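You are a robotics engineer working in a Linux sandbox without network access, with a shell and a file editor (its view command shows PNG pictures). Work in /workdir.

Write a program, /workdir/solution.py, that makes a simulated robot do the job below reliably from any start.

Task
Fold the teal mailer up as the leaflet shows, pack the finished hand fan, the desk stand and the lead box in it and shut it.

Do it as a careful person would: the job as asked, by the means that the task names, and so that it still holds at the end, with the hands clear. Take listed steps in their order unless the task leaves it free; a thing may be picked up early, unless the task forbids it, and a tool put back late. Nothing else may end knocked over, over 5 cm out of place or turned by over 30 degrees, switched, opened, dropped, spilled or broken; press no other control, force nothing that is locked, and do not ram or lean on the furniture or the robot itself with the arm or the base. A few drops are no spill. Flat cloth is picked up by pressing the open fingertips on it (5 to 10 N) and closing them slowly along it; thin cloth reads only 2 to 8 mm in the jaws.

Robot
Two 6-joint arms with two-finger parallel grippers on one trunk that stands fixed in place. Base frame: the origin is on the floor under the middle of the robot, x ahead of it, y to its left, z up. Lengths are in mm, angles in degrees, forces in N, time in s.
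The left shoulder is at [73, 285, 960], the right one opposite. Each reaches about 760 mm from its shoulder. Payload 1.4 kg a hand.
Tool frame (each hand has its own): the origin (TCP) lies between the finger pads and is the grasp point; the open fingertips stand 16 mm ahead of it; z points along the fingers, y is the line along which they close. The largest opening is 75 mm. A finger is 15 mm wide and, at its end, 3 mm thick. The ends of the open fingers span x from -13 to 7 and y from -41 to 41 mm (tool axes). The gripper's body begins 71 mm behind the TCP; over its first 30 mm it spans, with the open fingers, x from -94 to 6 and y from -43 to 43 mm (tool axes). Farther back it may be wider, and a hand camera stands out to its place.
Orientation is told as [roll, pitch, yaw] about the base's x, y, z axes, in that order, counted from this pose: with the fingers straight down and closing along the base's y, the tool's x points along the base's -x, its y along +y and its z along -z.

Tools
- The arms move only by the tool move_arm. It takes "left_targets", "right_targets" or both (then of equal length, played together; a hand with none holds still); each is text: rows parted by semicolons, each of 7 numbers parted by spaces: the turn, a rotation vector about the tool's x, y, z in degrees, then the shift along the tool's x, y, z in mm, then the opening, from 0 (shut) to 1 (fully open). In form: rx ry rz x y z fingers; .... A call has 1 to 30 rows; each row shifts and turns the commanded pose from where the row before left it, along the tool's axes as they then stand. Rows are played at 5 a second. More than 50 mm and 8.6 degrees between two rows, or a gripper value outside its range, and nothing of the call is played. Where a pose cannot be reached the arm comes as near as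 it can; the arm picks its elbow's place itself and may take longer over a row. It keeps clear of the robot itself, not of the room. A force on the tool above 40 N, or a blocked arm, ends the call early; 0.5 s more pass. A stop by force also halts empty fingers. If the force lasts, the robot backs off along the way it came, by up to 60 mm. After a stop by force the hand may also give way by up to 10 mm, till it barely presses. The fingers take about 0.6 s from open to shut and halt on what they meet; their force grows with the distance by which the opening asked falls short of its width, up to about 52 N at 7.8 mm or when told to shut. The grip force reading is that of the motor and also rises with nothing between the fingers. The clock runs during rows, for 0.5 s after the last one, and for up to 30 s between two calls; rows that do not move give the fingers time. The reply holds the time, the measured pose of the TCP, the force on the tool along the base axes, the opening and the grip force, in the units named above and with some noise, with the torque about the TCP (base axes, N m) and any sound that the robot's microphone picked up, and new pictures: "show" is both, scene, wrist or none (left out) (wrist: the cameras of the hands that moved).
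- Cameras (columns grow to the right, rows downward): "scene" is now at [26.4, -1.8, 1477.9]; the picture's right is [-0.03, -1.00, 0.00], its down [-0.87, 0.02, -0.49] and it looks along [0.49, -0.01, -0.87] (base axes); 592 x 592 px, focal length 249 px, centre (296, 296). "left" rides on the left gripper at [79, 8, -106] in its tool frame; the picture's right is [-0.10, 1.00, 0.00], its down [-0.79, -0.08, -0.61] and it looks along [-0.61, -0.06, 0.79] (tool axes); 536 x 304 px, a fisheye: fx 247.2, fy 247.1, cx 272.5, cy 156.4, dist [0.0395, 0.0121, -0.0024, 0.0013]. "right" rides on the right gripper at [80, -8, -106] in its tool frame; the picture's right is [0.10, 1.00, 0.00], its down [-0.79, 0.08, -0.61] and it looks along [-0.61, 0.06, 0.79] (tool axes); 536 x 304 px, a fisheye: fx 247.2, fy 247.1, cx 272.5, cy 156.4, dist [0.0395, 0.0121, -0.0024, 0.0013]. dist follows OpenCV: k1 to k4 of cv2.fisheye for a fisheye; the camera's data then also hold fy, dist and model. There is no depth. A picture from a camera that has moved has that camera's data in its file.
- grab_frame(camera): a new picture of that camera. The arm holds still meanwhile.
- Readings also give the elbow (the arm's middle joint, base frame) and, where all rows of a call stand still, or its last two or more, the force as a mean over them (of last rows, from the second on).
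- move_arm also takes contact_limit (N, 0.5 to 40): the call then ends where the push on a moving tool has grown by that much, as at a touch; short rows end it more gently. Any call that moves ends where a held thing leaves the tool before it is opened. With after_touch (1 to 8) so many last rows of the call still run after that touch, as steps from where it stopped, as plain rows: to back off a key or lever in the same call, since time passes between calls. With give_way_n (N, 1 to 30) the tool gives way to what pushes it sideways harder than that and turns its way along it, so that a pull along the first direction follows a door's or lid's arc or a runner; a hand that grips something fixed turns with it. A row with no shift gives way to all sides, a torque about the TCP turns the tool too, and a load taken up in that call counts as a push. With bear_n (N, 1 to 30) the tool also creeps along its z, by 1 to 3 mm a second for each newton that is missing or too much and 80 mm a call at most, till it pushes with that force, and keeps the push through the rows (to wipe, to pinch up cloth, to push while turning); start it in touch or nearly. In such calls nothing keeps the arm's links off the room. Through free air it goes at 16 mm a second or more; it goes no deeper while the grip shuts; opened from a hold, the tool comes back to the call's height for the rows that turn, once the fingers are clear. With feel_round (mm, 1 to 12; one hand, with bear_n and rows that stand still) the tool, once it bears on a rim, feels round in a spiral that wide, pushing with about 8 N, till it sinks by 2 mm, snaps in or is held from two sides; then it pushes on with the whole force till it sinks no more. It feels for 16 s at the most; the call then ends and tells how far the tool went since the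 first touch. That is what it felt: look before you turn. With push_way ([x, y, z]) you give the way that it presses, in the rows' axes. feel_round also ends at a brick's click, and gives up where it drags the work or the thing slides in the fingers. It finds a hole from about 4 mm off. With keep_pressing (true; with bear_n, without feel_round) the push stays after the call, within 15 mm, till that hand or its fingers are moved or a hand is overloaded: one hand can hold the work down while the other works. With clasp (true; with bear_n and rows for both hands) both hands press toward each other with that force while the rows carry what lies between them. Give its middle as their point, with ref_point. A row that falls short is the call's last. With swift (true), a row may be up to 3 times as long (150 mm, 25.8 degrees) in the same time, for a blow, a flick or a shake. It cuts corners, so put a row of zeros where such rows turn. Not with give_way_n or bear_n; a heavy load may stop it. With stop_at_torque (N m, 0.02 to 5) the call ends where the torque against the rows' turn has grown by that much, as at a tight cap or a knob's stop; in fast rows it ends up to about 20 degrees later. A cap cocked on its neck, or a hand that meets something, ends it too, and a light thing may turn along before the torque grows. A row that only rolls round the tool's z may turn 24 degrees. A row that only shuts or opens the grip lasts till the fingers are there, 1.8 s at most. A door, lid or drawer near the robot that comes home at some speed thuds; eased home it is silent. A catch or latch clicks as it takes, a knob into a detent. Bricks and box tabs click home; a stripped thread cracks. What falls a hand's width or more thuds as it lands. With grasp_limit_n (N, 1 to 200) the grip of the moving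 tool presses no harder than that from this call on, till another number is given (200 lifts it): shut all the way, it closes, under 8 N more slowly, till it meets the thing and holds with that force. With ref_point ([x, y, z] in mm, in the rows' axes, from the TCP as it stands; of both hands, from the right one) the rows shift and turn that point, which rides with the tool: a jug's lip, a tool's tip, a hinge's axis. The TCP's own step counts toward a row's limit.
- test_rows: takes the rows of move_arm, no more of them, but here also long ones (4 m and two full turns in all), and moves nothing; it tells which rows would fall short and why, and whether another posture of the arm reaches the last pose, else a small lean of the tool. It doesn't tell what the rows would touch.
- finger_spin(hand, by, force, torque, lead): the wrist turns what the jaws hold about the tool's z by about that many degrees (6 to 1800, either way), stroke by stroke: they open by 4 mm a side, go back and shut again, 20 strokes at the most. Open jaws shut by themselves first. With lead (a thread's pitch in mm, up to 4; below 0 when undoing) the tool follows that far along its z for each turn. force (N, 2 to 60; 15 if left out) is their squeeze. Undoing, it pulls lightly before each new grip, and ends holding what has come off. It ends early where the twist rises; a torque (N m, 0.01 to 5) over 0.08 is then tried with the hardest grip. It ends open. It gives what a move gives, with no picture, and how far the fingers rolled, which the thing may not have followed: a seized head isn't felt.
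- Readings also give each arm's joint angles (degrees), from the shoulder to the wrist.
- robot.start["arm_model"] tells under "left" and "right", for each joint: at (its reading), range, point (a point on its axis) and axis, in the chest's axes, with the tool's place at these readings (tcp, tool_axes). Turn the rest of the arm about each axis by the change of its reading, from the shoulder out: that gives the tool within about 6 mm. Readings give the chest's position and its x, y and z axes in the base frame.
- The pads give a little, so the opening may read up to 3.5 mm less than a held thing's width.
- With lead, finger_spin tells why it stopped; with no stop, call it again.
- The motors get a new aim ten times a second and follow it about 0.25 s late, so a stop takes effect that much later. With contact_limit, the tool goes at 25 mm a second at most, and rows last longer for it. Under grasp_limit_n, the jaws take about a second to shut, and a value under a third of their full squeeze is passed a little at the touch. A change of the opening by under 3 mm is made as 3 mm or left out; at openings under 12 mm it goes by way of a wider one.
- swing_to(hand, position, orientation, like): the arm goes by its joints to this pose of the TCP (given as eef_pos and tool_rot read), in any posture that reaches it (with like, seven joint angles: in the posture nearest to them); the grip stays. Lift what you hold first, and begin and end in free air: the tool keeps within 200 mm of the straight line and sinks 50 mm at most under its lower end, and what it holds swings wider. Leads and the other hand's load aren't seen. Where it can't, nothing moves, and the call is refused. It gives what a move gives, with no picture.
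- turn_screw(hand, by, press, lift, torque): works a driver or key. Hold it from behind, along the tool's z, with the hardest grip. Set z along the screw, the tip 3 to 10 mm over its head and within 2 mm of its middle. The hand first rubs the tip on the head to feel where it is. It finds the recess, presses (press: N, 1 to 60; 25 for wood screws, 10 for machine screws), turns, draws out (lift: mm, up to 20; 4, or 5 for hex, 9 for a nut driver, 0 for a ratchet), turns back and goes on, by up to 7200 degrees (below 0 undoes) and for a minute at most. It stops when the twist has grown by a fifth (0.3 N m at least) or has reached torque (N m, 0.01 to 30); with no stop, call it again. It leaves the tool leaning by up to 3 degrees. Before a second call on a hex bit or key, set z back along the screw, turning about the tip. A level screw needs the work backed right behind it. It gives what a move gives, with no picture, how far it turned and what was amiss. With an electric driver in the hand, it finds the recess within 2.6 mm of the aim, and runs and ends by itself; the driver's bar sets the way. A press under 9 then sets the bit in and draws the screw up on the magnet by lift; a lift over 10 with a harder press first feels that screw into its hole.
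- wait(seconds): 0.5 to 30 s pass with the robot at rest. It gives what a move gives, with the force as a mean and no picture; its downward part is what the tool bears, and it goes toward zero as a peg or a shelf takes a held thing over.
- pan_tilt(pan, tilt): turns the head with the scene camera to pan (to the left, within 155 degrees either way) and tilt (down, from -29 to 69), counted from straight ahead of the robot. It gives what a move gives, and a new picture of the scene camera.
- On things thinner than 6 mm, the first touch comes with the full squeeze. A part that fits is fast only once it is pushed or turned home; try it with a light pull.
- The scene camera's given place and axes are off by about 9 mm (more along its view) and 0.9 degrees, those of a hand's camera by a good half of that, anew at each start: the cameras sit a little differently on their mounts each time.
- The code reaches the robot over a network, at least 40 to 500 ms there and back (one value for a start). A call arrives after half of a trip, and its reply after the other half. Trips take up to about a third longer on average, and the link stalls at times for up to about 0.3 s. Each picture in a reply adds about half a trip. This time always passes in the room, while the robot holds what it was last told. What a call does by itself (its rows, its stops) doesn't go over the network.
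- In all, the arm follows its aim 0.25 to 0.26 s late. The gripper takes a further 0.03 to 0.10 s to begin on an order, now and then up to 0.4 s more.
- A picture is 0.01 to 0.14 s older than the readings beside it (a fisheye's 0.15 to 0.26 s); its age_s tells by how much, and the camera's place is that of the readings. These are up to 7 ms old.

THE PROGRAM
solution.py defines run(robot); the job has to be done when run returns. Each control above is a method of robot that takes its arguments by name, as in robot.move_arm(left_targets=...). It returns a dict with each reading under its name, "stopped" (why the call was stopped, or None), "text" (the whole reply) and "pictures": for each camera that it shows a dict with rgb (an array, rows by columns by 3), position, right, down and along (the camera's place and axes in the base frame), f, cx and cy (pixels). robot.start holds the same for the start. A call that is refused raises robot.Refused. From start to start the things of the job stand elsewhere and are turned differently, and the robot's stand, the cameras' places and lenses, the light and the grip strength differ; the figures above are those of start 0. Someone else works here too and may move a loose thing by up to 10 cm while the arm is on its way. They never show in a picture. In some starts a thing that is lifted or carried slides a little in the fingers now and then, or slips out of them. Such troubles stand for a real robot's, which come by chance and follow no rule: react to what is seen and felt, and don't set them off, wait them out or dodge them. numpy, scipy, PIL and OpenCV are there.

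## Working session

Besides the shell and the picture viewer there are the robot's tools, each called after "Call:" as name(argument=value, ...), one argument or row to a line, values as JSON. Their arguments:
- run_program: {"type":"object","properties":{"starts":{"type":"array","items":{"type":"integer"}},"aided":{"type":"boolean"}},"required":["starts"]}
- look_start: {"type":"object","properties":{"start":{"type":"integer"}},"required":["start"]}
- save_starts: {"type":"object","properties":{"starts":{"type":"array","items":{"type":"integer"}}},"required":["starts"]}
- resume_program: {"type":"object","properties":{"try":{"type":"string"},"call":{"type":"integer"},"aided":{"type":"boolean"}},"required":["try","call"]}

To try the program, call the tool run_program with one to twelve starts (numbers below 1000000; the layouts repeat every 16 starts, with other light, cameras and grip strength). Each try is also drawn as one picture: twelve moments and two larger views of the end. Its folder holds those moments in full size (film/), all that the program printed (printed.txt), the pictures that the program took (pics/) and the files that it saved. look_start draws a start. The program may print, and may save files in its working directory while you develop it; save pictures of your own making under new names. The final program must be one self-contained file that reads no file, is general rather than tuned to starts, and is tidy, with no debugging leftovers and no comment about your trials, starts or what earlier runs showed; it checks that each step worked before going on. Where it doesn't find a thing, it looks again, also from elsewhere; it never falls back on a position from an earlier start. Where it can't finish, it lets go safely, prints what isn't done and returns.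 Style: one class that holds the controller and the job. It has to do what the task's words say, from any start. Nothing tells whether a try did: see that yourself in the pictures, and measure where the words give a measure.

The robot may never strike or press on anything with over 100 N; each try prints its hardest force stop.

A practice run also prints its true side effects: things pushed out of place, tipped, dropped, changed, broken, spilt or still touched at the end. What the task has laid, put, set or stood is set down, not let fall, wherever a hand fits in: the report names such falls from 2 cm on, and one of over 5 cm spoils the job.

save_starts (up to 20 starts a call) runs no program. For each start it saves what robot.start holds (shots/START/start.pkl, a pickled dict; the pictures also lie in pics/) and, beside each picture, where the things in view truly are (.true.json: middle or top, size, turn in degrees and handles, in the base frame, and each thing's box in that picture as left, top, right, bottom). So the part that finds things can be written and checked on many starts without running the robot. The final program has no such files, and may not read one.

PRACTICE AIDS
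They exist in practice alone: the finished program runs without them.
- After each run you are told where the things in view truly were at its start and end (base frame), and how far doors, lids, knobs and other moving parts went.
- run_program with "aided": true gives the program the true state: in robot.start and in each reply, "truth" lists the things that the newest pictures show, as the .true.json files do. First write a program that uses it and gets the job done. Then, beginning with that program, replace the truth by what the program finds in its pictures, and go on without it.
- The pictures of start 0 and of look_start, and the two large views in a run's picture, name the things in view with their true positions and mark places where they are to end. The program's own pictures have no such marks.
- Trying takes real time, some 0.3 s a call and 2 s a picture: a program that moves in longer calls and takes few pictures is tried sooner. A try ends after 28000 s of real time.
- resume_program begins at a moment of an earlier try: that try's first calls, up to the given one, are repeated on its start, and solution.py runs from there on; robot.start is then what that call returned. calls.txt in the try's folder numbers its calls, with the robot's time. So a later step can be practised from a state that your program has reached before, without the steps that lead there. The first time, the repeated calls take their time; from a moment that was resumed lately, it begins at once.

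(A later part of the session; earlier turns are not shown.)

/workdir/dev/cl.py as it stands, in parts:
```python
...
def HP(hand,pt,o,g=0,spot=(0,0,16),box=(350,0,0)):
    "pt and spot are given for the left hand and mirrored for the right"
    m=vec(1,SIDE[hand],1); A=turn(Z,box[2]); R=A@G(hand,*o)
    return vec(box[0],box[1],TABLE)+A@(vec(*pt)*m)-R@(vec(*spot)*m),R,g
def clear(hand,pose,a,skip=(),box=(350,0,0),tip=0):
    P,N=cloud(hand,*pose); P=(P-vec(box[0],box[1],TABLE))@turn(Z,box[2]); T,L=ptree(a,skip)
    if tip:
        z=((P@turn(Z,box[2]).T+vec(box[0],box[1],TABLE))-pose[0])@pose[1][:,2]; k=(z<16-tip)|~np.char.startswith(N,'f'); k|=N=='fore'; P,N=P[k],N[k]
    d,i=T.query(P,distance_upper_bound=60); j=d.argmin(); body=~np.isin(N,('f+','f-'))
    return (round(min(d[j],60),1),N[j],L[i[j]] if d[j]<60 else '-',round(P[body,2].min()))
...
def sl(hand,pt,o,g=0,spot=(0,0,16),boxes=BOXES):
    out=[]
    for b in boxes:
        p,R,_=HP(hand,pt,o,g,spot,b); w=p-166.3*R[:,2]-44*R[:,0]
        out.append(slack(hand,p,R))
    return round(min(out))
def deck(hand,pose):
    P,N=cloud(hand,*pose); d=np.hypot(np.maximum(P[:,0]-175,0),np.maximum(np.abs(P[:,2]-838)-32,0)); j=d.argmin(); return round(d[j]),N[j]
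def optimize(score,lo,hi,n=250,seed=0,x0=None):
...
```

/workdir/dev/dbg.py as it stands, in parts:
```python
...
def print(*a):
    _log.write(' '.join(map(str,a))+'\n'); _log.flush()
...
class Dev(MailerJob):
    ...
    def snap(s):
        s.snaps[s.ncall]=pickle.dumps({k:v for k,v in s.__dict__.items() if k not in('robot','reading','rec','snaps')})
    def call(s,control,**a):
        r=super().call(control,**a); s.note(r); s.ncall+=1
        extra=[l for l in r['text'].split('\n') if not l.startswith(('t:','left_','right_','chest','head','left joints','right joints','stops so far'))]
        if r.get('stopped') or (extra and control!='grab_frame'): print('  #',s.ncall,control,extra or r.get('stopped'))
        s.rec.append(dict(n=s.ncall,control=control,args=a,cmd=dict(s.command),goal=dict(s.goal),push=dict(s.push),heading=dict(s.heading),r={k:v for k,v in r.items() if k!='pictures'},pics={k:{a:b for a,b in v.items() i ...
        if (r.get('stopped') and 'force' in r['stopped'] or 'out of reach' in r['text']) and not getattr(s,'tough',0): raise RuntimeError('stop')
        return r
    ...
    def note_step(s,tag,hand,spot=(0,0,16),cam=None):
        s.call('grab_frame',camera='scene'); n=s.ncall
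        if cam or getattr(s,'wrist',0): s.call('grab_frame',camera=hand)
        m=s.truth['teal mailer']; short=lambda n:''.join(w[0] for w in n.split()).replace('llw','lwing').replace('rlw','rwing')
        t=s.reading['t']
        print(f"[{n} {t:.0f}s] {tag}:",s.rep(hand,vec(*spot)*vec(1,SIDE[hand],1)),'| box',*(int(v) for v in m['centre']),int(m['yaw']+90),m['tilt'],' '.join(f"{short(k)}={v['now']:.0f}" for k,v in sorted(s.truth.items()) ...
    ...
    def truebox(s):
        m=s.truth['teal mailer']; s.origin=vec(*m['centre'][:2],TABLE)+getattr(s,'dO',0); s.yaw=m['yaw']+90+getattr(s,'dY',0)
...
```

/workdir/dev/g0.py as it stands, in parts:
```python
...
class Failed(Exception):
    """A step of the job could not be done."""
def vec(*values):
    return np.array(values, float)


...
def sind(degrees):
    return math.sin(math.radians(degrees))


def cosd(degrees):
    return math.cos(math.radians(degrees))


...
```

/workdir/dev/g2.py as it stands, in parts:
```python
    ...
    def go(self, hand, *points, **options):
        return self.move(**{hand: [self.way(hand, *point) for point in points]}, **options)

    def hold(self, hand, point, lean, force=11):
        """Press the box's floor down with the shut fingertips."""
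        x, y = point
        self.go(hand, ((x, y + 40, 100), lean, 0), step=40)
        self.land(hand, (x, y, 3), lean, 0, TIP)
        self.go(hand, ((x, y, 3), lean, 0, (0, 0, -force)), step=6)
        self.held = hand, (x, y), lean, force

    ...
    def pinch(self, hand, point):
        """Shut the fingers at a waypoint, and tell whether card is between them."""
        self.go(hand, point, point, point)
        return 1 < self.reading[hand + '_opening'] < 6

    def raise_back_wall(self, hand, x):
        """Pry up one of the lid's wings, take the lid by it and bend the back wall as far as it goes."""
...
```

```bash
cd /workdir; cat dev/g2.py; cat dev/dbg.py; cat dev/e12.py; cat dev/mk.py
```

```text
    # ------------------------------------------------------------------ hand poses in the box frame

    def way(self, hand, point, lean, opening=None, push=(0, 0, 0), spot=TIP):
        """A waypoint that is told as for the left hand, and mirrored for the right one.

        The lean is (outward, toward the robot, camera turned outward); the spot of the tool
        comes to the point.
        """
        mirror = vec(1, SIDE[hand], 1)
        R = lean if np.ndim(lean) == 2 else leaning(*lean)
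        return self.at(mirror * point, R * mirror * mirror[:, None], opening, mirror * push, mirror * spot)

    def go(self, hand, *points, **options):
        return self.move(**{hand: [self.way(hand, *point) for point in points]}, **options)

    def hold(self, hand, point, lean, force=11):
        """Press the box's floor down with the shut fingertips."""
        x, y = point
        self.go(hand, ((x, y + 40, 100), lean, 0), step=40)
        self.land(hand, (x, y, 3), lean, 0, TIP)
        self.go(hand, ((x, y, 3), lean, 0, (0, 0, -force)), step=6)
        self.held = hand, (x, y), lean, force

    def let_go(self):
        hand, (x, y), lean, _ = self.held
        self.go(hand, ((x, y, 3), lean), ((x, y + 40, 100), lean), step=35)
        self.held = None

    def land(self, hand, point, lean, opening, spot, force=4):
        """Bring a spot of the tool down on what lies at a point, slowly at the end."""
        point, free = vec(*point), (0, 0, 0)
        self.go(hand, (point + 28 * Z, lean, opening, free, spot), step=22)
        self.go(hand, (point + 11 * Z, lean, opening, free, spot), step=9)
        self.go(hand, (point, lean, opening, (0, 0, -force), spot), step=3.5)

    def lift_edge(self, hand, hinge, outward, length, lean, opening, spot, force, angle):
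        """Raise a flat panel to an angle by a fingertip that presses on its cut edge."""
        def way(a, push, beyond=0.0):
            return hinge + (length + beyond) * (outward * cosd(a) + Z * sind(a)), lean, opening, push, spot

        self.land(hand, way(0, 0, 8)[0], lean, opening, spot, 1.5)
        self.go(hand, way(0, -force[0] * outward - 1 * Z), step=4)
        self.go(hand, *[way(a, -np.interp(a, (0, angle), force) * outward + Z * min(a / 8, 1.5))
                        for a in np.linspace(0, angle, 9)[1:]], step=4)
        self.note_step(f'edge {angle}', hand, spot)
        return way

    def pry(self, hand, hinge, outward, length, lean, spot, force):
        """Bend a flat panel so that it stays a little off the table and a fingertip gets under it."""
        way = self.lift_edge(hand, hinge, outward, length, lean, 1, spot, (force, 0.75 * force), 28)
        self.call('wait', seconds=1)
        self.go(hand, way(20, -0.5 * force * outward), way(12, (0, 0, 0), 12), step=6)
        self.note_step('left', hand, spot)

    def carry(self, x, y, yaw, grips):
        """Slide the mailer to a place with both hands, which are on it at the given waypoints."""
        def spots():
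            return np.array([self.to_base(self.where(hand))[:2] for hand in HANDS])

        first, start = spots(), np.r_[self.origin[:2], self.yaw]
        aim = now = start
        for _ in range(3):
            rest = vec(x, y, yaw) - now
            if np.linalg.norm(rest * (1, 1, 3)) < 6:
                break
            ways = {hand: [] for hand in HANDS}
            for *place, self.yaw in np.linspace(aim, aim + rest, 2 + int(abs(rest[2]) / 6))[1:]:
                self.origin = vec(*place, TABLE)
                for hand in HANDS:
                    p, R, opening, push = self.way(hand, *grips[hand])
                    drag = p - (ways[hand] or [self.goal[hand]])[-1][0]
                    ways[hand].append((p, R, opening, push + 3.5 * drag / (np.linalg.norm(drag) + 2)))
            self.move(**ways, step=10)
            aim, last = aim + rest, spots()
            spin = np.angle(complex(*(last[1] - last[0])) / complex(*(first[1] - first[0])), deg=True)
            now = np.r_[last.mean(0) + turn(Z, spin)[:2, :2] @ (start[:2] - first.mean(0)), start[2] + spin]
            self.debug('carried', now)
        self.origin, self.yaw = vec(*now[:2], TABLE), now[2]
        self.move(**{hand: [self.way(hand, *grips[hand])] for hand in HANDS}, step=10)

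    def both(self, *points, **options):
        return self.move(**{hand: [self.way(hand, *point) for point in points] for hand in HANDS}, **options)

    def slide_box(self, x, y, yaw=0.0, half=150):
        """Slide the mailer over the table under the shut fingertips of both hands."""
        lean = (20, 5, 85)
        self.both(((-15, half + 50, 110), lean, 0), step=40)
        self.both(((-15, half, 30), lean), step=22)
        self.both(((-15, half, 14), lean), step=9)
        press = ((-15, half, 3), lean, 0, (0, 0, -5))
        self.both(press, step=3.5)
        self.carry(x, y, yaw, {hand: press for hand in HANDS})
        self.note_step('slid', 'left')
        self.both(((-15, half, 3), lean), ((-15, half + 50, 110), lean), step=25)

    def relax(self, hand):
        """Take the hand's present pose as its goal, so that it no longer pulls."""
        self.move(**{hand: [(*self.pose(hand), None, np.zeros(3))]})

    @staticmethod
    def on_wing(wall, wing, twist, opening=0.0, push=(0, 0, 0), back=0.0):
        """The waypoint of a hand that has the lid by a wing, at these angles of back wall and wing."""
        R = turn(Z, -twist) @ turn(X, -90) @ DOWN
        point = vec(0, 101.7, 0) + turn(X, wing) @ (vec(138, 36, 0) - back * R[:, 2])
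        T = turn(Y, -wall)
        return vec(64, 0, 1.5) + T @ point, T @ turn(X, wing) @ R, opening, push, (0, 0, 4)

    @staticmethod
    def on_front_wall(wall, opening=0.0, push=(0, 0, 0), back=0.0, tilt=0.0, y=55):
        """The waypoint of a hand that has the front wall, with the floor tilted up about the back wall's crease."""
        R = turn(Y, tilt + wall - 90) @ leaning(28, 0, 90)
        point = vec(64, 0, 1.5) + turn(Y, tilt) @ (vec(-128, y, 0) + 44 * vec(-cosd(wall), 0, sind(wall)))
        return point - back * R[:, 2], R, opening, push, (0, 0, 4)

    def pinch(self, hand, point):
        """Shut the fingers at a waypoint, and tell whether card is between them."""
        self.go(hand, point, point, point)
        return 1 < self.reading[hand + '_opening'] < 6

    def raise_back_wall(self, hand, x):
        """Pry up one of the lid's wings, take the lid by it and bend the back wall as far as it goes."""
        other, way = OTHER[hand], self.on_wing

        def bent(wall, twist, down=0.0):
            wing = np.interp(wall, (20, 45, 65, 90, 110), (58, 45, 30, 0, -3) if twist < 10 else (35, 30, 15, -3, -8))
            return way(wall, wing, twist, push=min(wall / 25, 2 + wall / 60) * vec(-sind(wall), 0, cosd(wall)) - down * Z)

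        self.hold(other, (190, 70), (25, 15, 60))
        twist = np.interp(self.origin[0], (315, 385), (-12, -20))
        hinge, steep = vec(206, 101.7, 0), way(0, 73, twist)[1]
        self.go(hand, ((197, 170, 70), steep, 1, (0, 0, 0), OUTER_TIP), step=40)
        self.pry(hand, hinge, Y, 56.3, steep, OUTER_TIP, 8)
        self.lift_edge(hand, hinge, Y, 54, steep, 0.4, (0, 15, 16), (5, 1), 48)
        self.go(hand, way(0, 58, twist, 0.2, back=20), way(0, 58, twist, 0.2), step=6)
        if not self.pinch(hand, way(0, 58, twist)):
            raise Failed('the wing was missed')
        self.note_step('pinch', hand)
        self.let_go()
        self.hold(other, (25, 46), (19, 20, 87))
        self.go(hand, *[bent(wall, twist) for wall in np.linspace(5, 60, 12)], step=12)
        self.call('wait', seconds=3)
        self.note_step('bw 60', hand)
        self.go(hand, way(42, 35, twist), way(42, 35, twist, 0.16), way(42, 35, twist, 0.16), way(42, 32, 21, 0.16), step=10)
        if not self.pinch(hand, way(42, 32, 21)):
            raise Failed('the wing slipped')
        self.note_step('regrip', hand)
        self.go(hand, bent(50, 21), bent(58, 21), bent(66, 21), step=10)
        self.call('wait', seconds=2)
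        self.go(hand, way(50, 25, 21), step=10)
        self.let_go()
        self.go(other, ((70, 210, 150), (45, 0, 20), 0.8), way(52, 15, 21, 0.8, back=55), step=35)
        self.go(other, way(52, 12, 21, 0.8), step=14)
        self.note_step('round', other, cam=1)
        if not self.pinch(other, way(52, 12, 21)):
            raise Failed('the second wing was missed')
        self.note_step('two', other)
        self.both(*[way(a, (80 - a) / 2, 21, push=(0, 0, -a / 40)) for a in (60, 70, 80)], step=12)
        self.origin, self.yaw = vec(x, 0, TABLE), 0.0
        self.both(way(80, 0, 21, push=(0, 0, -1.5)), step=12)
        self.note_step('carried', hand)
        for part in np.array_split(np.arange(90, 151, 6), 2):
            self.both(*[way(a, np.interp(a, (90, 110), (0, -6)), 21, push=(0, 0, -4)) for a in part], step=12)
            self.note_step(f'bw {part[-1]:.0f}', hand)
        self.call('wait', seconds=7)
        self.note_step('held', other)
        self.both(*[way(a, np.interp(a, (80, 110), (0, -6)), 21, push=(0, 0, -a / 70)) for a in (150, 130, 115, 100, 80)], step=18)
        self.note_step('back', hand)

    def raise_front_wall(self, hand):
        """Tip the mailer back by its lid, take the front wall, set the floor down and bend the wall past upright."""
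        other, way, tilt = OTHER[hand], self.on_front_wall, 36
        self.origin = self.origin - 25 * X
        self.both(*[self.on_wing(a, np.interp(a, (50, 80), (28, 0)), 21) for a in (70, 60, 50, 38)], step=14)
        self.note_step('tipped', other)
        self.go(hand, *[self.on_wing(38, 28, 21, 0.3, back=back) for back in (0, 0, 45)], ((100, 270, 200), (35, 10, 20)), step=25)
        self.go(hand, way(25, 0.9, back=90, tilt=tilt), step=40)
        self.go(hand, way(25, 0.9, tilt=tilt), step=12)
        self.note_step('round', hand, cam=1)
        if not self.pinch(hand, way(25, tilt=tilt)):
            raise Failed('the front wall was missed')
        self.note_step('front pinch', hand)
        self.go(other, *[self.on_wing(38, 28, 21, 0.3, back=back) for back in (0, 0, 45)], ((130, 270, 170), (35, 10, 20)), step=25)
        self.note_step('released', hand)
        self.go(hand, *[way(90 - 65 * t / tilt, tilt=t, push=(0, 0, -4 + t / 10)) for t in np.linspace(tilt, 0, 5)[1:]], step=14)
        self.note_step('down', hand)
        self.go(hand, *[way(a, push=(0, 0, -6)) for a in (98, 106, 114)], step=10)
        self.call('wait', seconds=4)
        self.note_step('fw 120', hand)
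        self.go(hand, *[way(a, push=(0, 0, -6)) for a in (104, 92)], step=14)
        self.note_step('fw 90', hand)
import pickle, time, base64
np.set_printoptions(precision=1, suppress=True, linewidth=200)
_log=open('log.txt','w')
def print(*a):
    _log.write(' '.join(map(str,a))+'\n'); _log.flush()
KEEP=None
class Dev(MailerJob):
    ncall=0
    def __init__(s,robot,state=None):
        s.truth={}; s.rec=[]; s.snaps={}
        super().__init__(robot); s.note(robot.start)
        if state:
            s.__dict__.update(pickle.loads(base64.b64decode(state)))
    def note(s,r):
        for t in r.get('truth') or []: s.truth[t['name'].replace('teal mailer ','')]=dict(t,t=r.get('t'),n=s.ncall+1)
    def snap(s):
        s.snaps[s.ncall]=pickle.dumps({k:v for k,v in s.__dict__.items() if k not in('robot','reading','rec','snaps')})
    def call(s,control,**a):
        r=super().call(control,**a); s.note(r); s.ncall+=1
        extra=[l for l in r['text'].split('\n') if not l.startswith(('t:','left_','right_','chest','head','left joints','right joints','stops so far'))]
        if r.get('stopped') or (extra and control!='grab_frame'): print('  #',s.ncall,control,extra or r.get('stopped'))
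        s.rec.append(dict(n=s.ncall,control=control,args=a,cmd=dict(s.command),goal=dict(s.goal),push=dict(s.push),heading=dict(s.heading),r={k:v for k,v in r.items() if k!='pictures'},pics={k:{a:b for a,b in v.items() if a!='rgb'} for k,v in r.get('pictures',{}).items()},box=(s.origin,s.yaw)))
        if (r.get('stopped') and 'force' in r['stopped'] or 'out of reach' in r['text']) and not getattr(s,'tough',0): raise RuntimeError('stop')
        return r
    def mark(s,tag):
        s.snap(); print('== MARK',tag,'call',s.ncall,'t',s.reading['t'])
    def save(s):
        pickle.dump(dict(rec=s.rec,snaps=s.snaps),open('rec.pkl','wb'))
    def ang(s,tag=''):
        t=s.reading['t']; m=s.truth.get('teal mailer')
        if not m: return
        short=lambda n:''.join(w[0] for w in n.split())
        print(f'[{s.ncall}]',tag,'| box',*(int(v) for v in m['centre']),int(m['yaw']+90),m['tilt'],' '.join(f"{short(n)}={v['now']:.0f}" for n,v in sorted(s.truth.items()) if 'now' in v and v['t']==t and abs(v['now'])>=1))
    def rep(s,h,spot=(0,0,16)):
        p,R=s.pose(h); g,G=s.goal[h]
        return f"{h[0]} {s.where(h,spot)} e={s.axes().T@(p+R@vec(*spot)-g-G@vec(*spot))} r={np.linalg.norm(to_rotvec(R@G.T)):.1f} F={s.axes().T@vec(*s.reading[h+'_wrist_force'])} o={s.reading[h+'_opening']}"
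    def note_step(s,tag,hand,spot=(0,0,16),cam=None):
        s.call('grab_frame',camera='scene'); n=s.ncall
        if cam or getattr(s,'wrist',0): s.call('grab_frame',camera=hand)
        m=s.truth['teal mailer']; short=lambda n:''.join(w[0] for w in n.split()).replace('llw','lwing').replace('rlw','rwing')
        t=s.reading['t']
        print(f"[{n} {t:.0f}s] {tag}:",s.rep(hand,vec(*spot)*vec(1,SIDE[hand],1)),'| box',*(int(v) for v in m['centre']),int(m['yaw']+90),m['tilt'],' '.join(f"{short(k)}={v['now']:.0f}" for k,v in sorted(s.truth.items()) if 'now' in v and v.get('n',0)>=n and abs(v['now'])>=2))
    def debug(s,*a): print(*a)
    def truebox(s):
        m=s.truth['teal mailer']; s.origin=vec(*m['centre'][:2],TABLE)+getattr(s,'dO',0); s.yaw=m['yaw']+90+getattr(s,'dY',0)
    def tie(s):
        m=s.truth['teal mailer']; s.dO=s.origin-vec(*m['centre'][:2],TABLE); s.dY=s.yaw-m['yaw']-90; print('tie',s.dO,s.dY)
def run(robot):
    s=Dev(robot,globals().get('STATE'))
    try: exp(s)
    except Exception:
        import traceback,sys; e=sys.exc_info(); print('EXC',repr(e[1]),[f'{f.name}:{f.lineno}' for f in traceback.extract_tb(e[2])])
    s.mark('end'); s.save()
def exp(s):
    s.truebox(); s.raise_back_wall('left',390); s.mark('bw'); s.raise_front_wall('right'); s.truebox()
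#!/usr/bin/env python3
# mk.py exp.py [run_dir call]  -> builds a development solution.py
import sys,pickle,base64,glob
src=''.join(open(f).read() for f in sorted(glob.glob('/workdir/dev/g[0-8].py')))+open('/workdir/dev/dbg.py').read()+'\n'+open('/workdir/dev/'+sys.argv[1]).read()
if len(sys.argv)>2:
    run=sorted(glob.glob(f'/workdir/runs/{sys.argv[2]}*'))[0]
    sn=pickle.load(open(run+'/rec.pkl','rb'))['snaps']; n=int(sys.argv[3]) if len(sys.argv)>3 else max(sn)
    src+='\nSTATE=%r\n'%base64.b64encode(sn[n]).decode(); print(run.split('/')[-1],'call',n)
open('/workdir/solution.py','w').write(src); compile(src,'s','exec')
```

```bash
cd /workdir; cat runs/041_start0/log.txt; cat runs/032_start0/log.txt | tail -22; cat dev/plan.py; cat dev/t.py | head -30
```

```text
[55 86s] edge 28: l [205.8 146.8  35.5] e=[-0.2 -4.6  9.1] r=0.5 F=[-0.9  6.4 -1.7] o=75.0 | box 382 -6 742 2 0 lwing=31
[58 90s] left: l [209.9 164.5  19.8] e=[ 3.9 -4.   5.6] r=1.2 F=[ 3.  -1.3 -0.1] o=74.6 | box 382 -6 742 2 0 lwing=13
[64 100s] edge 48: l [205.9 137.7  42.2] e=[-0.1 -0.1  2. ] r=0.7 F=[-1.1  1.2 -2.8] o=30.2 | box 382 -6 742 2 0 lwing=47
[67 104s] pinch: l [213.2 118.5  30.6] e=[7.1 3.7 8.1] r=1.5 F=[-6.   4.3  4.4] o=2.2 | box 383 -5 742 1 0 lwing=57
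[76 122s] bw 60: l [128.5 123.5 131.7] e=[5.4 1.3 0.2] r=5.3 F=[ 2.1 -2.  -2.6] o=2.1 | box 383 -11 741 2 0 bw=56 lwing=36
[79 127s] regrip: l [164.4 127.5 105.2] e=[9.8 4.8 4.4] r=1.9 F=[-1.9  0.8  1.5] o=2.1 | box 385 -10 741 0 0 bw=35 lwing=33 l=8
[86 142s] round: r [ 142.7 -124.1  114.9] e=[0.4 1.8 4.8] r=0.3 F=[ 1.4  0.8 -0.2] o=60.1 | box 373 -15 742 0 0 bw=43 lwing=27 l=5
[89 144s] two: r [ 138.4 -122.7  115.1] e=[-3.8  3.3  5. ] r=3.2 F=[-5.8  0.2 -0.5] o=2.1 | box 367 -11 746 -3 2 bw=42 lwing=30 low=2 l=7 rwing=7
[92 148s] carried: l [ 84.1 127.8 130.2] e=[-3.1  1.3 -2.9] r=2.2 F=[-2.5 -1.  -1.2] o=2.1 | box 350 -11 744 1 1 bw=56 l=21
[94 152s] bw 120: l [ -5.5 127.3 111.4] e=[-4.8  0.9 -7.1] r=2.1 F=[ 1.5  2.2 -2. ] o=2.1 | box 308 -16 742 3 0 bw=48 lwing=-7 l=71 rwing=-3
[96 155s] bw 150: l [-56.4 126.8  61.6] e=[-5.9  0.4 -9. ] r=3.7 F=[-0.9  3.5  1.2] o=2.1 | box 266 -16 748 1 6 lwing=-5 l=129 rwing=-5
[98 163s] held: r [ -52.8 -127.8   64.1] e=[-2.4 -1.4 -6.5] r=2.0 F=[ 0.4 -3.5  2.6] o=2.1 | box 268 -16 746 1 4 bw=25 lwing=-6 l=127 rwing=-6
[100 167s] back: l [ 92.  128.6 126.9] e=[ 4.7  2.1 -6.3] r=1.5 F=[-1.2  0.5 -0.8] o=2.1 | box 339 -10 753 1 6 bw=27 l=48
== MARK bw call 100 t 167.1
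[102 171s] tipped: l [168.8 125.6  94.6] e=[6.6 2.  1.6] r=1.8 F=[-4.9 -0.7 -0.4] o=2.1 | box 351 1 821 -2 34 bw=27 lwing=32 l=46 rwing=22
[106 180s] round: r [-57.3 -44.7 106.6] e=[-1.6  4.7  0.6] r=0.9 F=[-2.  -1.1  0. ] o=67.6 | box 365 -27 801 7 34 lwing=17 l=45 row=3
[109 183s] front pinch: r [-47.7 -37.2 115.8] e=[ 8.  12.1  9.8] r=3.0 F=[-1.8 -1.2  2.7] o=2.1 | box 366 -25 804 6 40 fw=18 lwing=18 l=44 row=4
[111 186s] released: r [-46.9 -37.4 115.9] e=[ 8.9 12.   9.9] r=3.1 F=[-2.1 -1.4  2.2] o=2.1 | box 366 -25 803 6 41 bw=34 fw=17 lwing=10 row=4
[113 188s] down: r [-58.3 -53.1  30.3] e=[ 5.7 -3.7 -4.6] r=2.9 F=[-1.5 -0.7  1.4] o=2.1 | box 364 -53 753 2 5 bw=28 fw=85 lwing=10 l=58 rbe=7 rfe=-6 row=5
[116 195s] fw 120: r [-44.5 -55.1  22.9] e=[ 5.9 -5.7 -9.1] r=3.9 F=[-0.8 -0.2  3.2] o=2.1 | box 373 -58 748 -1 3 bw=28 fw=111 l=59 rfe=-5 row=3
[118 197s] fw 90: r [-76.9 -63.2  21.8] e=[-14.  -13.8 -13.1] r=5.0 F=[ 1.6 -0.2 -0.2] o=2.1 | box 347 -68 746 -1 2 bw=28 fw=94 l=59 rfe=-3 row=2
== MARK end call 118 t 196.8
[43 64s] slid: l [  5.4 176.8 113.2] e=[ 5.4 -3.2  3.2] r=1.5 F=[ 0.1 -0.5 -0.6] o=0.0 | box 382 -6 742 2 0 
[385.8   0.8 740. ] 0.6417425036198554
== MARK slid call 43 t 64.3
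[55 84s] edge 28: l [203.6 147.8  33. ] e=[-0.4 -3.6  6.6] r=0.3 F=[-0.3  6.3 -1.7] o=75.0 | box 382 -6 742 2 0 lwing=30
[58 88s] left: l [206.2 165.2  19.5] e=[ 2.2 -3.3  5.3] r=1.0 F=[ 2.9  0.2 -0.9] o=74.6 | box 382 -6 742 2 0 lwing=13
[64 98s] edge 48: l [203.  138.8  40. ] e=[-1.   0.9 -0.1] r=0.9 F=[ 0.7  1.3 -2.2] o=30.2 | box 382 -6 742 2 0 lwing=47
[66 101s] in: l [207.2 125.7  20.6] e=[ 5.1 10.9 -1.9] r=2.8 F=[-4.9  4.   1.5] o=30.2 | box 382 -6 742 2 0 lwing=30
[68 102s] pinch: l [208.3 116.4  27.7] e=[6.2 1.6 5.3] r=1.5 F=[-2.9  3.1  3.6] o=2.1 | box 382 -6 742 2 0 lwing=57
[76 114s] bw 29: l [178.8 117.3  83.6] e=[ 3.1  0.9 -1.5] r=1.7 F=[ 4.4 -1.2 -3.6] o=2.1 | box 382 -10 741 2 0 bw=23 lwing=54 l=6
[78 117s] bw 57: l [133.2 122.4 123.6] e=[ 6.2  0.7 -1.6] r=4.0 F=[ 2.8 -1.8 -1.2] o=2.1 | box 382 -10 741 2 0 bw=52 lwing=37 l=3
[81 125s] regrip: l [154.5 128.8 108.9] e=[11.8  6.   3.7] r=2.5 F=[-0.4  1.3  1.8] o=2.1 | box 385 -9 741 0 0 bw=36 lwing=34 l=11
[83 129s] bw 85: l [ 81.6 136.6 134.3] e=[ 7.6 10.1  3.7] r=2.2 F=[5.7 5.  0.3] o=2.2 | box 386 -10 742 0 0 bw=79 lwing=8 l=6
[87 134s] alone: l [ 66.3 127.1 131.9] e=[-7.7  0.6  1.3] r=1.7 F=[2.2 1.9 5.3] o=2.2 | box 354 -16 743 -5 1 lwing=10 l=8
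[89 136s] bw 103: l [ 27.  125.8 130.4] e=[-8.7 -0.8  2.5] r=3.7 F=[1.2 4.  9.1] o=2.2 | box 342 -16 741 -8 0 bw=90 lwing=9 l=11
[91 139s] bw 123: l [-25.8 118.3 113.2] e=[-20.4  -8.2   2.4] r=5.7 F=[0.1 2.3 6.1] o=2.2 | box 339 -33 741 -8 0 lwing=6 l=4
[93 141s] bw 143: l [-59.6 114.8  84. ] e=[-20.9 -11.7   3.6] r=6.0 F=[-0.7  1.2  5.8] o=2.2 | box 347 -44 741 -7 0 lbe=-3 l=6 rbe=-3
[95 147s] held: l [-59.5 114.9  83.6] e=[-20.8 -11.7   3.1] r=5.7 F=[-1.6  1.6  5. ] o=2.2 | box 348 -44 741 -6 0 lbe=-5 l=6 rbe=-5
[97 151s] back: l [ 83.1 124.1 135.7] e=[ 8.7 -2.4  5.1] r=3.0 F=[-1.3 -1.2  1.4] o=2.1 | box 371 -17 744 -9 1 lwing=7
[99 155s] let go: l [ 20.5 266.8 153.6] e=[ 0.5 -3.2  3.6] r=1.3 F=[-2.7 -1.  -0.1] o=22.1 | box 362 -14 741 -10 0 lwing=16
[389.4  -9.7 740. ] 0.6404217751948806
== MARK bw1 call 99 t 155.1
== MARK end call 99 t 155.1
exec(open('/workdir/dev/cl.py').read())
class Plan(MailerJob):
    "checks the waypoints of the stages offline"
    def __init__(s,box=(350,0,0)):
        s.origin,s.yaw,s.box=vec(box[0],box[1],TABLE),box[2],box
        s.goal={h:(vec(240,430*SIDE[h],960),DOWN) for h in HANDS}; s.opening={h:1 for h in HANDS}; s.a={}; s.skip=('base',); s.worst={}; s.verbose=0; s.poses=[]; s.held=None
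        s.angle=s.a
    def call(s,*a,**k): return {'stopped':None}
    def settle(s,*a,**k): pass
    def mark(s,t): pass
    def debug(s,*a): print(*a)
    def pose(s,h): return s.goal[h]
    def move(s,left=None,right=None,**k):
        W={h:w for h,w in (('left',left),('right',right)) if w}
        for i in range(max(map(len,W.values()))):
            old=dict(s.goal)
            for h,w in W.items():
                p=(*w[min(i,len(w)-1)],None,None,None,None)[:4]
                s.goal[h]=tuple(o if n is None else n for o,n in zip(s.goal[h],p)); s.opening[h]=s.opening[h] if p[2] is None else p[2]
            n=int(max(np.linalg.norm(s.goal[h][0]-old[h][0]) for h in W)/40)+1
            for t in np.linspace(0,1,n+1)[1:]:
                P={h:(old[h][0]+t*(s.goal[h][0]-old[h][0]),old[h][1]@from_rotvec(t*to_rotvec(old[h][1].T@s.goal[h][1])),s.opening[h]) for h in HANDS}
                s.check(P,W)
            s.poses.append((dict(s.a),P))
        return {'stopped':None}
    def check(s,P,W):
        def up(k,v):
            if k not in s.worst or v[0]<s.worst[k][0]: s.worst[k]=v
        up('arms',arms(P['left'],P['right']))
        for h in W:
            p,R,g=P[h]; w=p-166.3*R[:,2]-44*R[:,0]; at=tuple(int(v) for v in s.to_box(p+16*R[:,2]))
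            up('slack',(round(slack(h,p,R)),h[0],at)); up('deck',(*deck(h,P[h]),h[0]))
            c=clear(h,P[h],s.a,s.skip,s.box); up('box',(*c[:3],h[0],at)); up('low',(c[3],h[0]))
    def note_step(s,tag,hand=None,spot=None,cam=None):
        if s.worst: print(f'{tag:12s}',str(s.worst).replace('np.float64','').replace('np.str_','').replace("'",'').replace('(','').replace(')',''))
        s.worst={}
        if hasattr(s,'hook'): s.hook(tag)
exec(open('/workdir/dev/plan.py').read())
s=Plan((383,0,0)); s.skip=tuple(k for k in panels({}) if k not in('row','riw','low','liw')); s.pinch=lambda h,p:s.go(h,p) or 1
s.raise_back_wall('left',390);s.raise_front_wall('right')
```

```bash
cd /workdir; cat dev/sim.py; cat dev/cl.py; cat dev/sheet.py
```

```text
import sys,glob,json,pickle
exec(''.join(open(f).read() for f in sorted(glob.glob('/workdir/dev/g[0-8].py'))))
from scipy.spatial import ConvexHull,cKDTree
np.set_printoptions(precision=1,suppress=True,linewidth=200)
def boxv(x,y,z): return np.array([[a,b,c] for a in x for b in y for c in z],float)
def cyl(a,b,r,n=12):
    a=vec(*a);b=vec(*b);d=unit(b-a);u=unit(np.cross(d,[.3,.5,.8]));v=np.cross(d,u)
    return np.array([e+r*(u*np.cos(t)+v*np.sin(t)) for e in(a,b) for t in np.arange(n)*2*np.pi/n])
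def frames(hand,q):
    s=SIDE[hand]
    pts=np.array([[60,0,960],[80,0,960],[80,0,1224],[325,0,1284],[399,0,1284],[399,0,1284]],float)+300*s*Y
    axes=np.array([-s*Z,Y,Y,Y,s*Z,-s*X]);T=from_rotvec(axes*(q-vec(0,0,90,0,90,0))[:,None]);R=np.eye(3);p=np.zeros(3);out=[]
    for i in range(6):
        p,R=R@(pts[i]-T[i]@pts[i])+p,R@T[i]; out.append((p+R@(300*s*Y),R))
    return out
def handparts(hand,g):
    o=37.5*g; P={}
    for sg,n in ((1,'f+'),(-1,'f-')):
        a=np.array([[7,0,16],[-7,0,16],[7,3,16],[-7,3,16],[8,0,-18],[8,12,-18],[-35,0,-22],[-35,11,-22],[10,0,-52],[10,24,-52],[-50,0,-52],[-50,24,-52]],float)
        b=np.array([[-35,0,-22],[-35,11,-22],[-58,0,-38],[-58,22,-38],[-95,0,-50],[-95,34,-50],[-95,0,-66],[-95,34,-66],[10,0,-52],[10,24,-52],[10,0,-62],[10,24,-62]],float)
        for v,m in ((a,n),(b,n+'root')): P[m]=(v+[0,o,0])*[1,sg,1]
    P['plate']=boxv((-94,6),(-43,43),(-85,-62)); P['block']=boxv((-94,-70),(-15,15),(-106,-85))
    P['motor']=cyl((-44,0,-85),(-44,0,-195),29)
    y=8*SIDE[hand]; P['rod']=boxv((-20,85),(y-5,y+5),(-125,-115))
    P['cam']=(boxv((-14,14),(-14,14),(-22,2))@turn(Y,-37.5).T)+[79,y,-106]
    return P
def parts(hand,p,R,g):
    P={k:v@R.T+p for k,v in handparts(hand,g).items()}
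    q=inverse(hand,p,R)
    if q is None: return P
    F=frames(hand,q); tr=lambda v,i:v@F[i][1].T+F[i][0]
    P['m5']=tr(cyl((399,0,1284+33),(399,0,1284+88),30),3)
    P['l4']=tr(np.vstack([cyl((325,-33,1284),(325,33,1284),32),boxv((360,375),(-25,25),(1284,1284+70))]),3)
    P['fore']=tr(np.vstack([boxv((130,),(-33,33),(1248,1320)),boxv((300,),(-27,27),(1258,1312))]),2)
    P['elbow']=tr(np.vstack([cyl((80,-45,1224),(80,45,1224),42),boxv((100,140),(-40,40),(1250,1325))]),2)
    P['upper']=tr(boxv((50,110),(-33,33),(990,1200)),1)
    return P
def surface(v,d=5):
    H=ConvexHull(v);out=[]
    for t in v[H.simplices]:
        n=int(max(np.linalg.norm(t-np.roll(t,1,0),axis=1))/d)+1
        i,j=np.meshgrid(np.arange(n+1),np.arange(n+1));m=i+j<=n
        out.append(t[0]+np.outer(i[m]/n,t[1]-t[0])+np.outer(j[m]/n,t[2]-t[0]))
    P=np.vstack(out); return P[np.unique(np.round(P/(d*.7)).astype(int),axis=0,return_index=True)[1]]
def gjk(A,B):
    "distance between convex vertex sets (0 when they overlap)"
    from scipy.optimize import nnls
    D=(A[:,None]-B[None]).reshape(-1,3); w,_=nnls(np.vstack([D.T,np.full(len(D),1e4)]),np.r_[0,0,0,1e4]); return np.linalg.norm(w@D)
def gap(P,Q,skip=()):
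    best=(1e9,'','')
    c=[(np.linalg.norm(a.mean(0)-b.mean(0))-np.linalg.norm(a-a.mean(0),axis=1).max()-np.linalg.norm(b-b.mean(0),axis=1).max(),k,l) for k,a in P.items() for l,b in Q.items() if k not in skip and l not in skip and (k,l) not in skip]
    for lb,k,l in sorted(c):
        if lb>best[0]: break
        best=min(best,(round(float(gjk(P[k],Q[l])),1),k,l))
    return best
WING=[(133,101.7),(137.5,116),(147,131),(165,147.5),(185,158),(228,158),(249,101.7)]
def panels(a):
    "a: dict of hinge angles (fw bw lid tf, l/r + fe be ow wt iw lw) -> convex slabs in the box frame"
    out={}
    def hinge(T,pt,ax,name):
        R=turn(ax,a.get(name,0)); pt=vec(*pt,1.5); return (T[0]+T[1]@(pt-R@pt),T[1]@R)
    def put(n,T,poly): out[n]=np.array([[x,y,z] for z in(0,3) for x,y in poly],float)@T[1].T+T[0]
    I=(np.zeros(3),np.eye(3)); rc=lambda x0,x1,w:[(x0,-w),(x1,-w),(x1,w),(x0,w)]
    put('base',I,rc(-64,64,113.3)); fw=hinge(I,(-64,0),Y,'fw');put('fw',fw,rc(-128.3,-64,109.8))
    bw=hinge(I,(64,0),-Y,'bw');put('bw',bw,rc(64,129,109.8)); lid=hinge(bw,(129,0),-Y,'lid');put('lid',lid,rc(129,253.7,101.7))
    put('tf',hinge(lid,(253.7,0),-Y,'tf'),[(253.7,-98),(297,-98),(308,-93),(312,-83),(312,83),(308,93),(297,98),(253.7,98)])
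    for s,n in((1,'l'),(-1,'r')):
        m=lambda P,sx=1:[(x*sx,y*s) for x,y in P]; ear=[(67,109.8),(125.8,109.8),(125.8,144),(112,170),(70,170),(67,167)]
        put(n+'fe',hinge(fw,(0,s*109.8),s*X,n+'fe'),m(ear,-1)); put(n+'be',hinge(bw,(0,s*109.8),s*X,n+'be'),m(ear))
        ow=hinge(I,(0,s*113.3),s*X,n+'ow');put(n+'ow',ow,m([(-65.5,113.3),(65.5,113.3),(65.5,178.3),(-65.5,178.3)]))
        wt=hinge(ow,(0,s*178.3),s*X,n+'wt');put(n+'wt',wt,m([(-61.5,178.3),(61.5,178.3),(61.5,185),(-61.5,185)]))
        put(n+'iw',hinge(wt,(0,s*185),s*X,n+'iw'),m([(-61.5,185),(61.5,185),(59,249),(-59,249)]))
        put(n+'lw',hinge(lid,(0,s*101.7),s*X,n+'lw'),m(WING))
    return out
def draw(groups,eye,target,size=440,scale=0.9):
    d=unit(vec(*target)-vec(*eye)); r=unit(np.cross(d,Z if abs(d[2])<.99 else X)); dn=np.cross(d,r); A=np.column_stack([r,dn,d])
    im=np.full((size,size,3),235,np.uint8); zb=np.full((size,size),1e9); yy,xx=np.mgrid[:size,:size]
    for P,col in groups:
        for k,v in P.items():
            c=(v-vec(*target))@A*scale+[size/2,size/2,0]; H=ConvexHull(c); m=np.zeros((size,size),np.uint8)
            o=ConvexHull(c[:,:2]).vertices; cv2.fillPoly(m,[np.round(c[o,:2]).astype(np.int32)],1); idx=np.nonzero(m)
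            E=H.equations[H.equations[:,2]<-1e-3]
            if not len(idx[0]) or not len(E): continue
            zz=-(E[:,0,None]*idx[1]+E[:,1,None]*idx[0]+E[:,3,None])/E[:,2,None]; f=zz.argmax(0); z=np.minimum(zz.max(0),c[:,2].max()); ok=z<zb[idx]
            sh=0.6+0.4*(E[:,:3]@unit([-.4,-.7,-.6])); zb[idx[0][ok],idx[1][ok]]=z[ok]; im[idx[0][ok],idx[1][ok]]=np.clip(sh[f[ok],None]*np.array(col),0,255)
    return im
O=vec(360,0,TABLE)
def tp(pt,R,g,spot=(0,0,16)): return (O+vec(*pt)-R@vec(*spot),R,g)
def scene(a,L=None,Rr=None):
    g=[({k:v+O for k,v in panels(a).items()},(170,180,60))]
    if L: g.append((parts('left',*L),(90,90,200)))
    if Rr: g.append((parts('right',*Rr),(200,120,90)))
    return g
def sheet(scenes,views=((-1,-.35,.6),),fn='a',size=340,scale=0.7,tgt=(20,0,70)):
    ims=[]
    for g in scenes:
        for v in views: ims.append(draw(g,O+vec(*tgt)+vec(*v)*1000,O+vec(*tgt),size,scale))
    n=min(len(ims),1380//size)
    while len(ims)%n: ims.append(ims[0]*0)
    cv2.imwrite(f'/workdir/view/{fn}.png',np.vstack([np.hstack(ims[i:i+n]) for i in range(0,len(ims),n)]))
def loadpic(path):
    d=json.load(open(path+'.json')); d={k:(np.array(v) if isinstance(v,list) else v) for k,v in d.items()}
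    d['rgb']=cv2.imread(path+'.png')[...,::-1].copy(); return d
def rpose(r,h): return vec(*r[h+'_eef_pos']),Rotation.from_euler('xyz',r[h+'_tool_rot'],degrees=True).as_matrix()@DOWN,r[h+'_opening']/75
exec(open('/workdir/dev/sim.py').read())
import functools
M=np.diag([1.,-1,1])
def G(hand,out=0,near=0,yaw=0):
    R=from_rotvec(vec(-out,-near,0))@turn(Z,-yaw)@DOWN
    return R if hand=='left' else M@R@M
@functools.lru_cache(None)
def hsurf(hand,g):
    P={k:surface(v,4 if k[0]=='f' else 7) for k,v in handparts(hand,g).items()}
    return np.vstack(list(P.values())),np.concatenate([[k]*len(v) for k,v in P.items()])
LK={'m5':(3,surface(cyl((399,0,1284+33),(399,0,1284+98),30),10)),'l4':(3,surface(np.vstack([cyl((325,-33,1284),(325,33,1284),32),boxv((360,375),(-25,25),(1284,1284+70))]),10)),
 'fore':(2,surface(np.vstack([boxv((130,),(-33,33),(1248,1320)),boxv((300,),(-27,27),(1258,1312))]),14))}
def cloud(hand,p,R,g):
    P,N=hsurf(hand,round(g,1)); P=[P@R.T+p]; N=[N]; q=inverse(hand,p,R)
    if q is not None:
        F=frames(hand,q)
        for k,(i,v) in LK.items(): P.append(v@F[i][1].T+F[i][0]); N.append([k]*len(v))
    return np.vstack(P),np.concatenate(N)
@functools.lru_cache(64)
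def _ptree(items,skip):
    P={k:surface(v,4) for k,v in panels(dict(items)).items() if k not in skip}
    return cKDTree(np.vstack(list(P.values()))),np.concatenate([[k]*len(v) for k,v in P.items()])
def ptree(a,skip=()): return _ptree(tuple(sorted(a.items())),tuple(skip))
def HP(hand,pt,o,g=0,spot=(0,0,16),box=(350,0,0)):
    "pt and spot are given for the left hand and mirrored for the right"
    m=vec(1,SIDE[hand],1); A=turn(Z,box[2]); R=A@G(hand,*o)
    return vec(box[0],box[1],TABLE)+A@(vec(*pt)*m)-R@(vec(*spot)*m),R,g
def clear(hand,pose,a,skip=(),box=(350,0,0),tip=0):
    P,N=cloud(hand,*pose); P=(P-vec(box[0],box[1],TABLE))@turn(Z,box[2]); T,L=ptree(a,skip)
    if tip:
        z=((P@turn(Z,box[2]).T+vec(box[0],box[1],TABLE))-pose[0])@pose[1][:,2]; k=(z<16-tip)|~np.char.startswith(N,'f'); k|=N=='fore'; P,N=P[k],N[k]
    d,i=T.query(P,distance_upper_bound=60); j=d.argmin(); body=~np.isin(N,('f+','f-'))
    return (round(min(d[j],60),1),N[j],L[i[j]] if d[j]<60 else '-',round(P[body,2].min()))
def arms(L,R):
    A,NA=cloud('left',*L); B,NB=cloud('right',*R); d,i=cKDTree(A).query(B,distance_upper_bound=120); j=d.argmin()
    return (round(min(d[j],120)),NA[i[j]] if d[j]<120 else '-',NB[j])
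BOXES=[(x,y,w) for x in (310,400) for y in (-40,50) for w in (-8,8)]
def sl(hand,pt,o,g=0,spot=(0,0,16),boxes=BOXES):
    out=[]
    for b in boxes:
        p,R,_=HP(hand,pt,o,g,spot,b); w=p-166.3*R[:,2]-44*R[:,0]
        out.append(slack(hand,p,R))
    return round(min(out))
def deck(hand,pose):
    P,N=cloud(hand,*pose); d=np.hypot(np.maximum(P[:,0]-175,0),np.maximum(np.abs(P[:,2]-838)-32,0)); j=d.argmin(); return round(d[j]),N[j]
def optimize(score,lo,hi,n=250,seed=0,x0=None):
    "score(x) -> dict of margins; maximises the least"
    rng=np.random.default_rng(seed); lo,hi=vec(*lo),vec(*hi); f=lambda d:min(d.values())+0.03*np.mean(np.minimum(list(d.values()),50))
    best=(-1e9,)
    for i in range(n):
        x=vec(*x0) if i==0 and x0 is not None else lo+(hi-lo)*rng.random(len(lo)) if i<n//6 else np.clip(best[1]+(hi-lo)*rng.normal(size=len(lo))*0.25*(1.1-i/n)*(rng.random(len(lo))<0.5),lo,hi)
        d=score(np.round(x))
        if f(d)>best[0]: best=(f(d),np.round(x),d)
    print(best[1],{k:round(float(v)) for k,v in best[2].items()}); return best[1]
import cv2,numpy as np,glob,sys,os
# sheet.py run cam first last [x0 y0 x1 y1 scale] 
run=sorted(glob.glob(f'/workdir/runs/{int(sys.argv[1]):03d}_*'))[0]; cam=sys.argv[2]
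sel=sys.argv[3]
fs=sorted(glob.glob(f'{run}/pics/*_{cam}.png'),key=lambda f:int(os.path.basename(f).split('_')[0]))
num=lambda f:int(os.path.basename(f).split('_')[0])
if ':' in sel:
    a,b,*st=map(int,sel.split(':')); fs=[f for f in fs if a<=num(f)<=b][::st[0] if st else 1]
else:
    fs=[f for f in fs if num(f) in map(int,sel.split(','))]
crop=list(map(float,sys.argv[4:9])) if len(sys.argv)>4 else None
ims=[]
for f in fs:
    im=cv2.imread(f)
    if 'scene' not in f: im=cv2.rotate(im,cv2.ROTATE_180)
    if crop:
        x0,y0,x1,y1=map(int,crop[:4]); im=cv2.resize(im[y0:y1,x0:x1],None,fx=crop[4],fy=crop[4],interpolation=cv2.INTER_CUBIC)
    im=(255*(im/255.)**0.8).astype(np.uint8)
    cv2.putText(im,os.path.basename(f)[:-4],(3,14),0,0.5,(0,255,255),1); ims.append(im)
n=max(1,min(len(ims),1400//ims[0].shape[1]))
while len(ims)%n: ims.append(ims[0]*0)
out=np.vstack([np.hstack(ims[i:i+n]) for i in range(0,len(ims),n)])
cv2.imwrite('/workdir/view/'+os.environ.get('O','a')+'.png',out); print(len(fs),out.shape)
```

```bash
cd /workdir; cat > dev/t.py <<'E'
exec(open('/workdir/dev/plan.py').read())
ST=[dict(bw=a,lid=l) for a,l in ((0,0),(60,0),(90,5),(110,10),(125,15),(145,10),(145,28))]
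skip=('base','row','riw','rwt')
def score(x):
    pt=(x[0],x[1],3); o=x[2:]
    d={}
    box=(385,0,0); P=HP('right',pt,o,0,box=box)
    d['box']=min(clear('right',P,a,skip,box)[0] for a in ST)
    d['slack']=sl('right',pt,o,boxes=[(x_,y,0) for x_ in (320,400) for y in (-30,30)])
    d['deck']=deck('right',HP('right',pt,o,0,box=(320,0,0)))[0]
    d['low']=clear('right',P,{},skip,box)[3]-10
    d['lean']=55-np.hypot(*o[:2])
    return d
for lo,hi in (((0,140),(20,160)),((0,165),(30,172)),((-20,100),(0,110))):
    optimize(score,(*lo,0,-20,-70),(*hi,45,30,120),n=150)
E
time python3 dev/t.py
```

```text
[  4. 160.  27.  24. -51.] {'box': 14, 'slack': 20, 'deck': 17, 'low': 14, 'lean': 19}
[  1. 172.  21.  17. -51.] {'box': 20, 'slack': 26, 'deck': 28, 'low': 19, 'lean': 28}
[-11. 108.  11.   0.  54.] {'box': 0, 'slack': 51, 'deck': 68, 'low': 34, 'lean': 44}
real	1m37.924s
user	1m36.393s
sys	0m0.188s
```

```bash
cd /workdir; cp dev/g2.py dev/old_g2_b.txt; python3 - <<'E'
s=open('dev/g2.py').read()
a=s.index("        self.hold(other, (25, 46), (19, 20, 87))"); b=s.index("    def raise_front_wall")
s=s[:a]+'''        self.hold(other, (4, 166), (23, 18, -50))
        self.note_step('holder', other)
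        self.go(hand, *[bent(wall, twist) for wall in np.linspace(5, 60, 12)], step=12)
        self.call('wait', seconds=3)
        self.note_step('bw 60', hand)
        self.go(hand, way(42, 35, twist), way(42, 35, twist, 0.16), way(42, 35, twist, 0.16), way(42, 32, 21, 0.16), step=10)
        if not self.pinch(hand, way(42, 32, 21)):
            raise Failed('the wing slipped')
        self.note_step('regrip', hand)
        self.overbend_back_wall(hand)

    def overbend_back_wall(self, hand):
        way = self.on_wing

        def bent(wall):
            wing = np.interp(wall, (45, 65, 90, 110), (30, 15, -3, -8))
            down = np.interp(wall, (70, 95), (0, 7))
            return way(wall, wing, 21, push=(2 + wall / 60) * vec(-sind(wall), 0, cosd(wall)) - down * Z)

        for part in np.array_split(np.arange(54, 151, 6), 4):
            self.go(hand, *[bent(a) for a in part], step=12)
            self.note_step(f'bw {part[-1]:.0f}', hand)
        self.call('wait', seconds=6)
        self.note_step('held', hand)
        self.go(hand, *[way(a, np.interp(a, (80, 110), (0, -8)), 21, push=(0, 0, -a / 50)) for a in (150, 130, 115, 100, 85)], step=18)
        self.note_step('back', hand)

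'''+s[b:]
open('dev/g2.py','w').write(s)
s=open('dev/dbg.py').read()
s=s.replace("""        m=s.truth['teal mailer']; short""","""        s.snap()
        m=s.truth['teal mailer']; short""")
s=s.replace("""print(f"[{n} {t:.0f}s]""","""print(f"[{s.ncall} {t:.0f}s]""")
open('dev/dbg.py','w').write(s)
E
cat > dev/e15.py <<'E'
def exp(s):
    s.truebox(); s.raise_back_wall('left',390)
E
python3 dev/mk.py e15.py 032_start0 43
```

```text
032_start0 call 43
```

Call:
resume_program(
  try="032_start0",
  call=43,
  aided=true,
)

```text
start 0: the program ran to its end; ended at 152 s after 49 calls; force stops 0; side effects: fan box left dust is still touched; fan box right side is still touched; picture: runs/042_start0/film.png
truly, at the start (base frame, mm): teal mailer middle [402.0, -107.0, 741.0], turned -88.0 degrees; finished hand fan middle [641.0, 224.0, 762.0], turned 95.0 degrees; teal mailer inside top [406.0, -107.0, 743.0], turned -88.0 degrees; desk stand middle [478.0, -407.0, 753.0], turned -51.0 degrees; lead box middle [575.0, -397.0, 751.0], turned 175.0 degrees; teal mailer left front ear middle [303.0, 29.0, 741.0], turned to -0.0 degrees (shut 90.0, open 0.0); teal mailer front wall middle [306.0, -109.0, 741.0], turned to 0.0 degrees (shut 90.0, open 0.0); teal mailer left outer wall middle [398.0, 39.0, 741.0], turned to 0.0 degrees (shut 90.0, open 0.0); teal mailer left wall top middle [397.0, 75.0, 741.0], turned to 0.0 degrees (shut 90.0, open 0.0); teal mailer left inner wall middle [396.0, 110.0, 741.0], turned to 0.0 degrees (shut 90.0, open 0.0); teal mailer left back ear middle [493.0, 35.0, 741.0], turned to 0.0 degrees (shut 90.0, open 0.0); folded orange t-shirt middle [510.0, -624.0, 769.0], turned -89.0 degrees; teal mailer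 right front ear middle [311.0, -248.0, 741.0], turned to -0.0 degrees (shut 90.0, open 0.0); folded orange t-shirt middle [516.0, -632.0, 749.0], turned -91.0 degrees; teal mailer back wall middle [499.0, -104.0, 741.0], turned to -0.0 degrees (shut 90.0, open 0.0); teal mailer right outer wall middle [406.0, -253.0, 741.0], turned to 0.0 degrees (shut 90.0, open 0.0)
truly, at the end (base frame, mm): teal mailer middle [394.0, -16.0, 741.0], turned -89.0 degrees; finished hand fan middle [641.0, 224.0, 762.0], turned 95.0 degrees; teal mailer inside top [398.0, -16.0, 743.0], turned -89.0 degrees; desk stand middle [478.0, -407.0, 753.0], turned -51.0 degrees; lead box middle [575.0, -397.0, 751.0], turned 175.0 degrees; teal mailer right wall top middle [396.0, -198.0, 741.0], turned to 1.5 degrees (shut 90.0, open 0.0); teal mailer right outer wall middle [396.0, -162.0, 741.0], turned to -0.1 degrees (shut 90.0, open 0.0); teal mailer left lid wing middle [464.0, 111.0, 870.0], turned to 0.6 degrees (shut 90.0, open 0.0); teal mailer right inner wall middle [397.0, -233.0, 742.0], turned to -0.0 degrees (shut 90.0, open 0.0); teal mailer right back ear middle [465.0, -154.0, 772.0], turned to -6.8 degrees (shut 90.0, open 0.0); teal mailer right front ear middle [301.0, -156.0, 742.0], turned to 1.4 degrees (shut 90.0, open 0.0); teal mailer left back ear middle [462.0, 123.0, 772.0], turned to -6.8 degrees (shut 90.0, open 0.0); teal mailer right lid wing middle [467.0, -142.0, 870.0], turned to 0.2 degrees (shut 90.0, open 0.0); teal mailer left outer wall middle [393.0, 130.0, 742.0], turned to 0.0 degrees (shut 90.0, open 0.0); teal mailer left wall top middle [392.0, 166.0, 742.0], turned to 0.5 degrees (shut 90.0, open 0.0); teal mailer lid middle [466.0, -15.0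, 869.0], turned to 0.9 degrees (shut 90.0, open 0.0)
truly, parts that move: teal mailer left front ear turns from 90 (shut) to 0 (open) degrees: -0 at the start, -0 to -0 on the way, 0 at the end; teal mailer front wall turns from 90 (shut) to 0 (open) degrees: 0 at the start, 0 to 0 on the way, 0 at the end; teal mailer left outer wall turns from 90 (shut) to 0 (open) degrees: 0 at the start, -0.2 to 0.1 on the way, 0 at the end; teal mailer left wall top turns from 90 (shut) to 0 (open) degrees: 0 at the start, 0 to 0.5 on the way, 0.5 at the end; teal mailer left inner wall turns from 90 (shut) to 0 (open) degrees: 0 at the start, 0 to 0 on the way, -0 at the end; teal mailer left back ear turns from 90 (shut) to 0 (open) degrees: 0 at the start, -19.1 to 0.1 on the way, -6.8 at the end; teal mailer right front ear turns from 90 (shut) to 0 (open) degrees: -0 at the start, -0 to 4.3 on the way, 1.4 at the end; teal mailer back wall turns from 90 (shut) to 0 (open) degrees: -0 at the start, -0.1 to 86.1 on the way, 86.1 at the end
```

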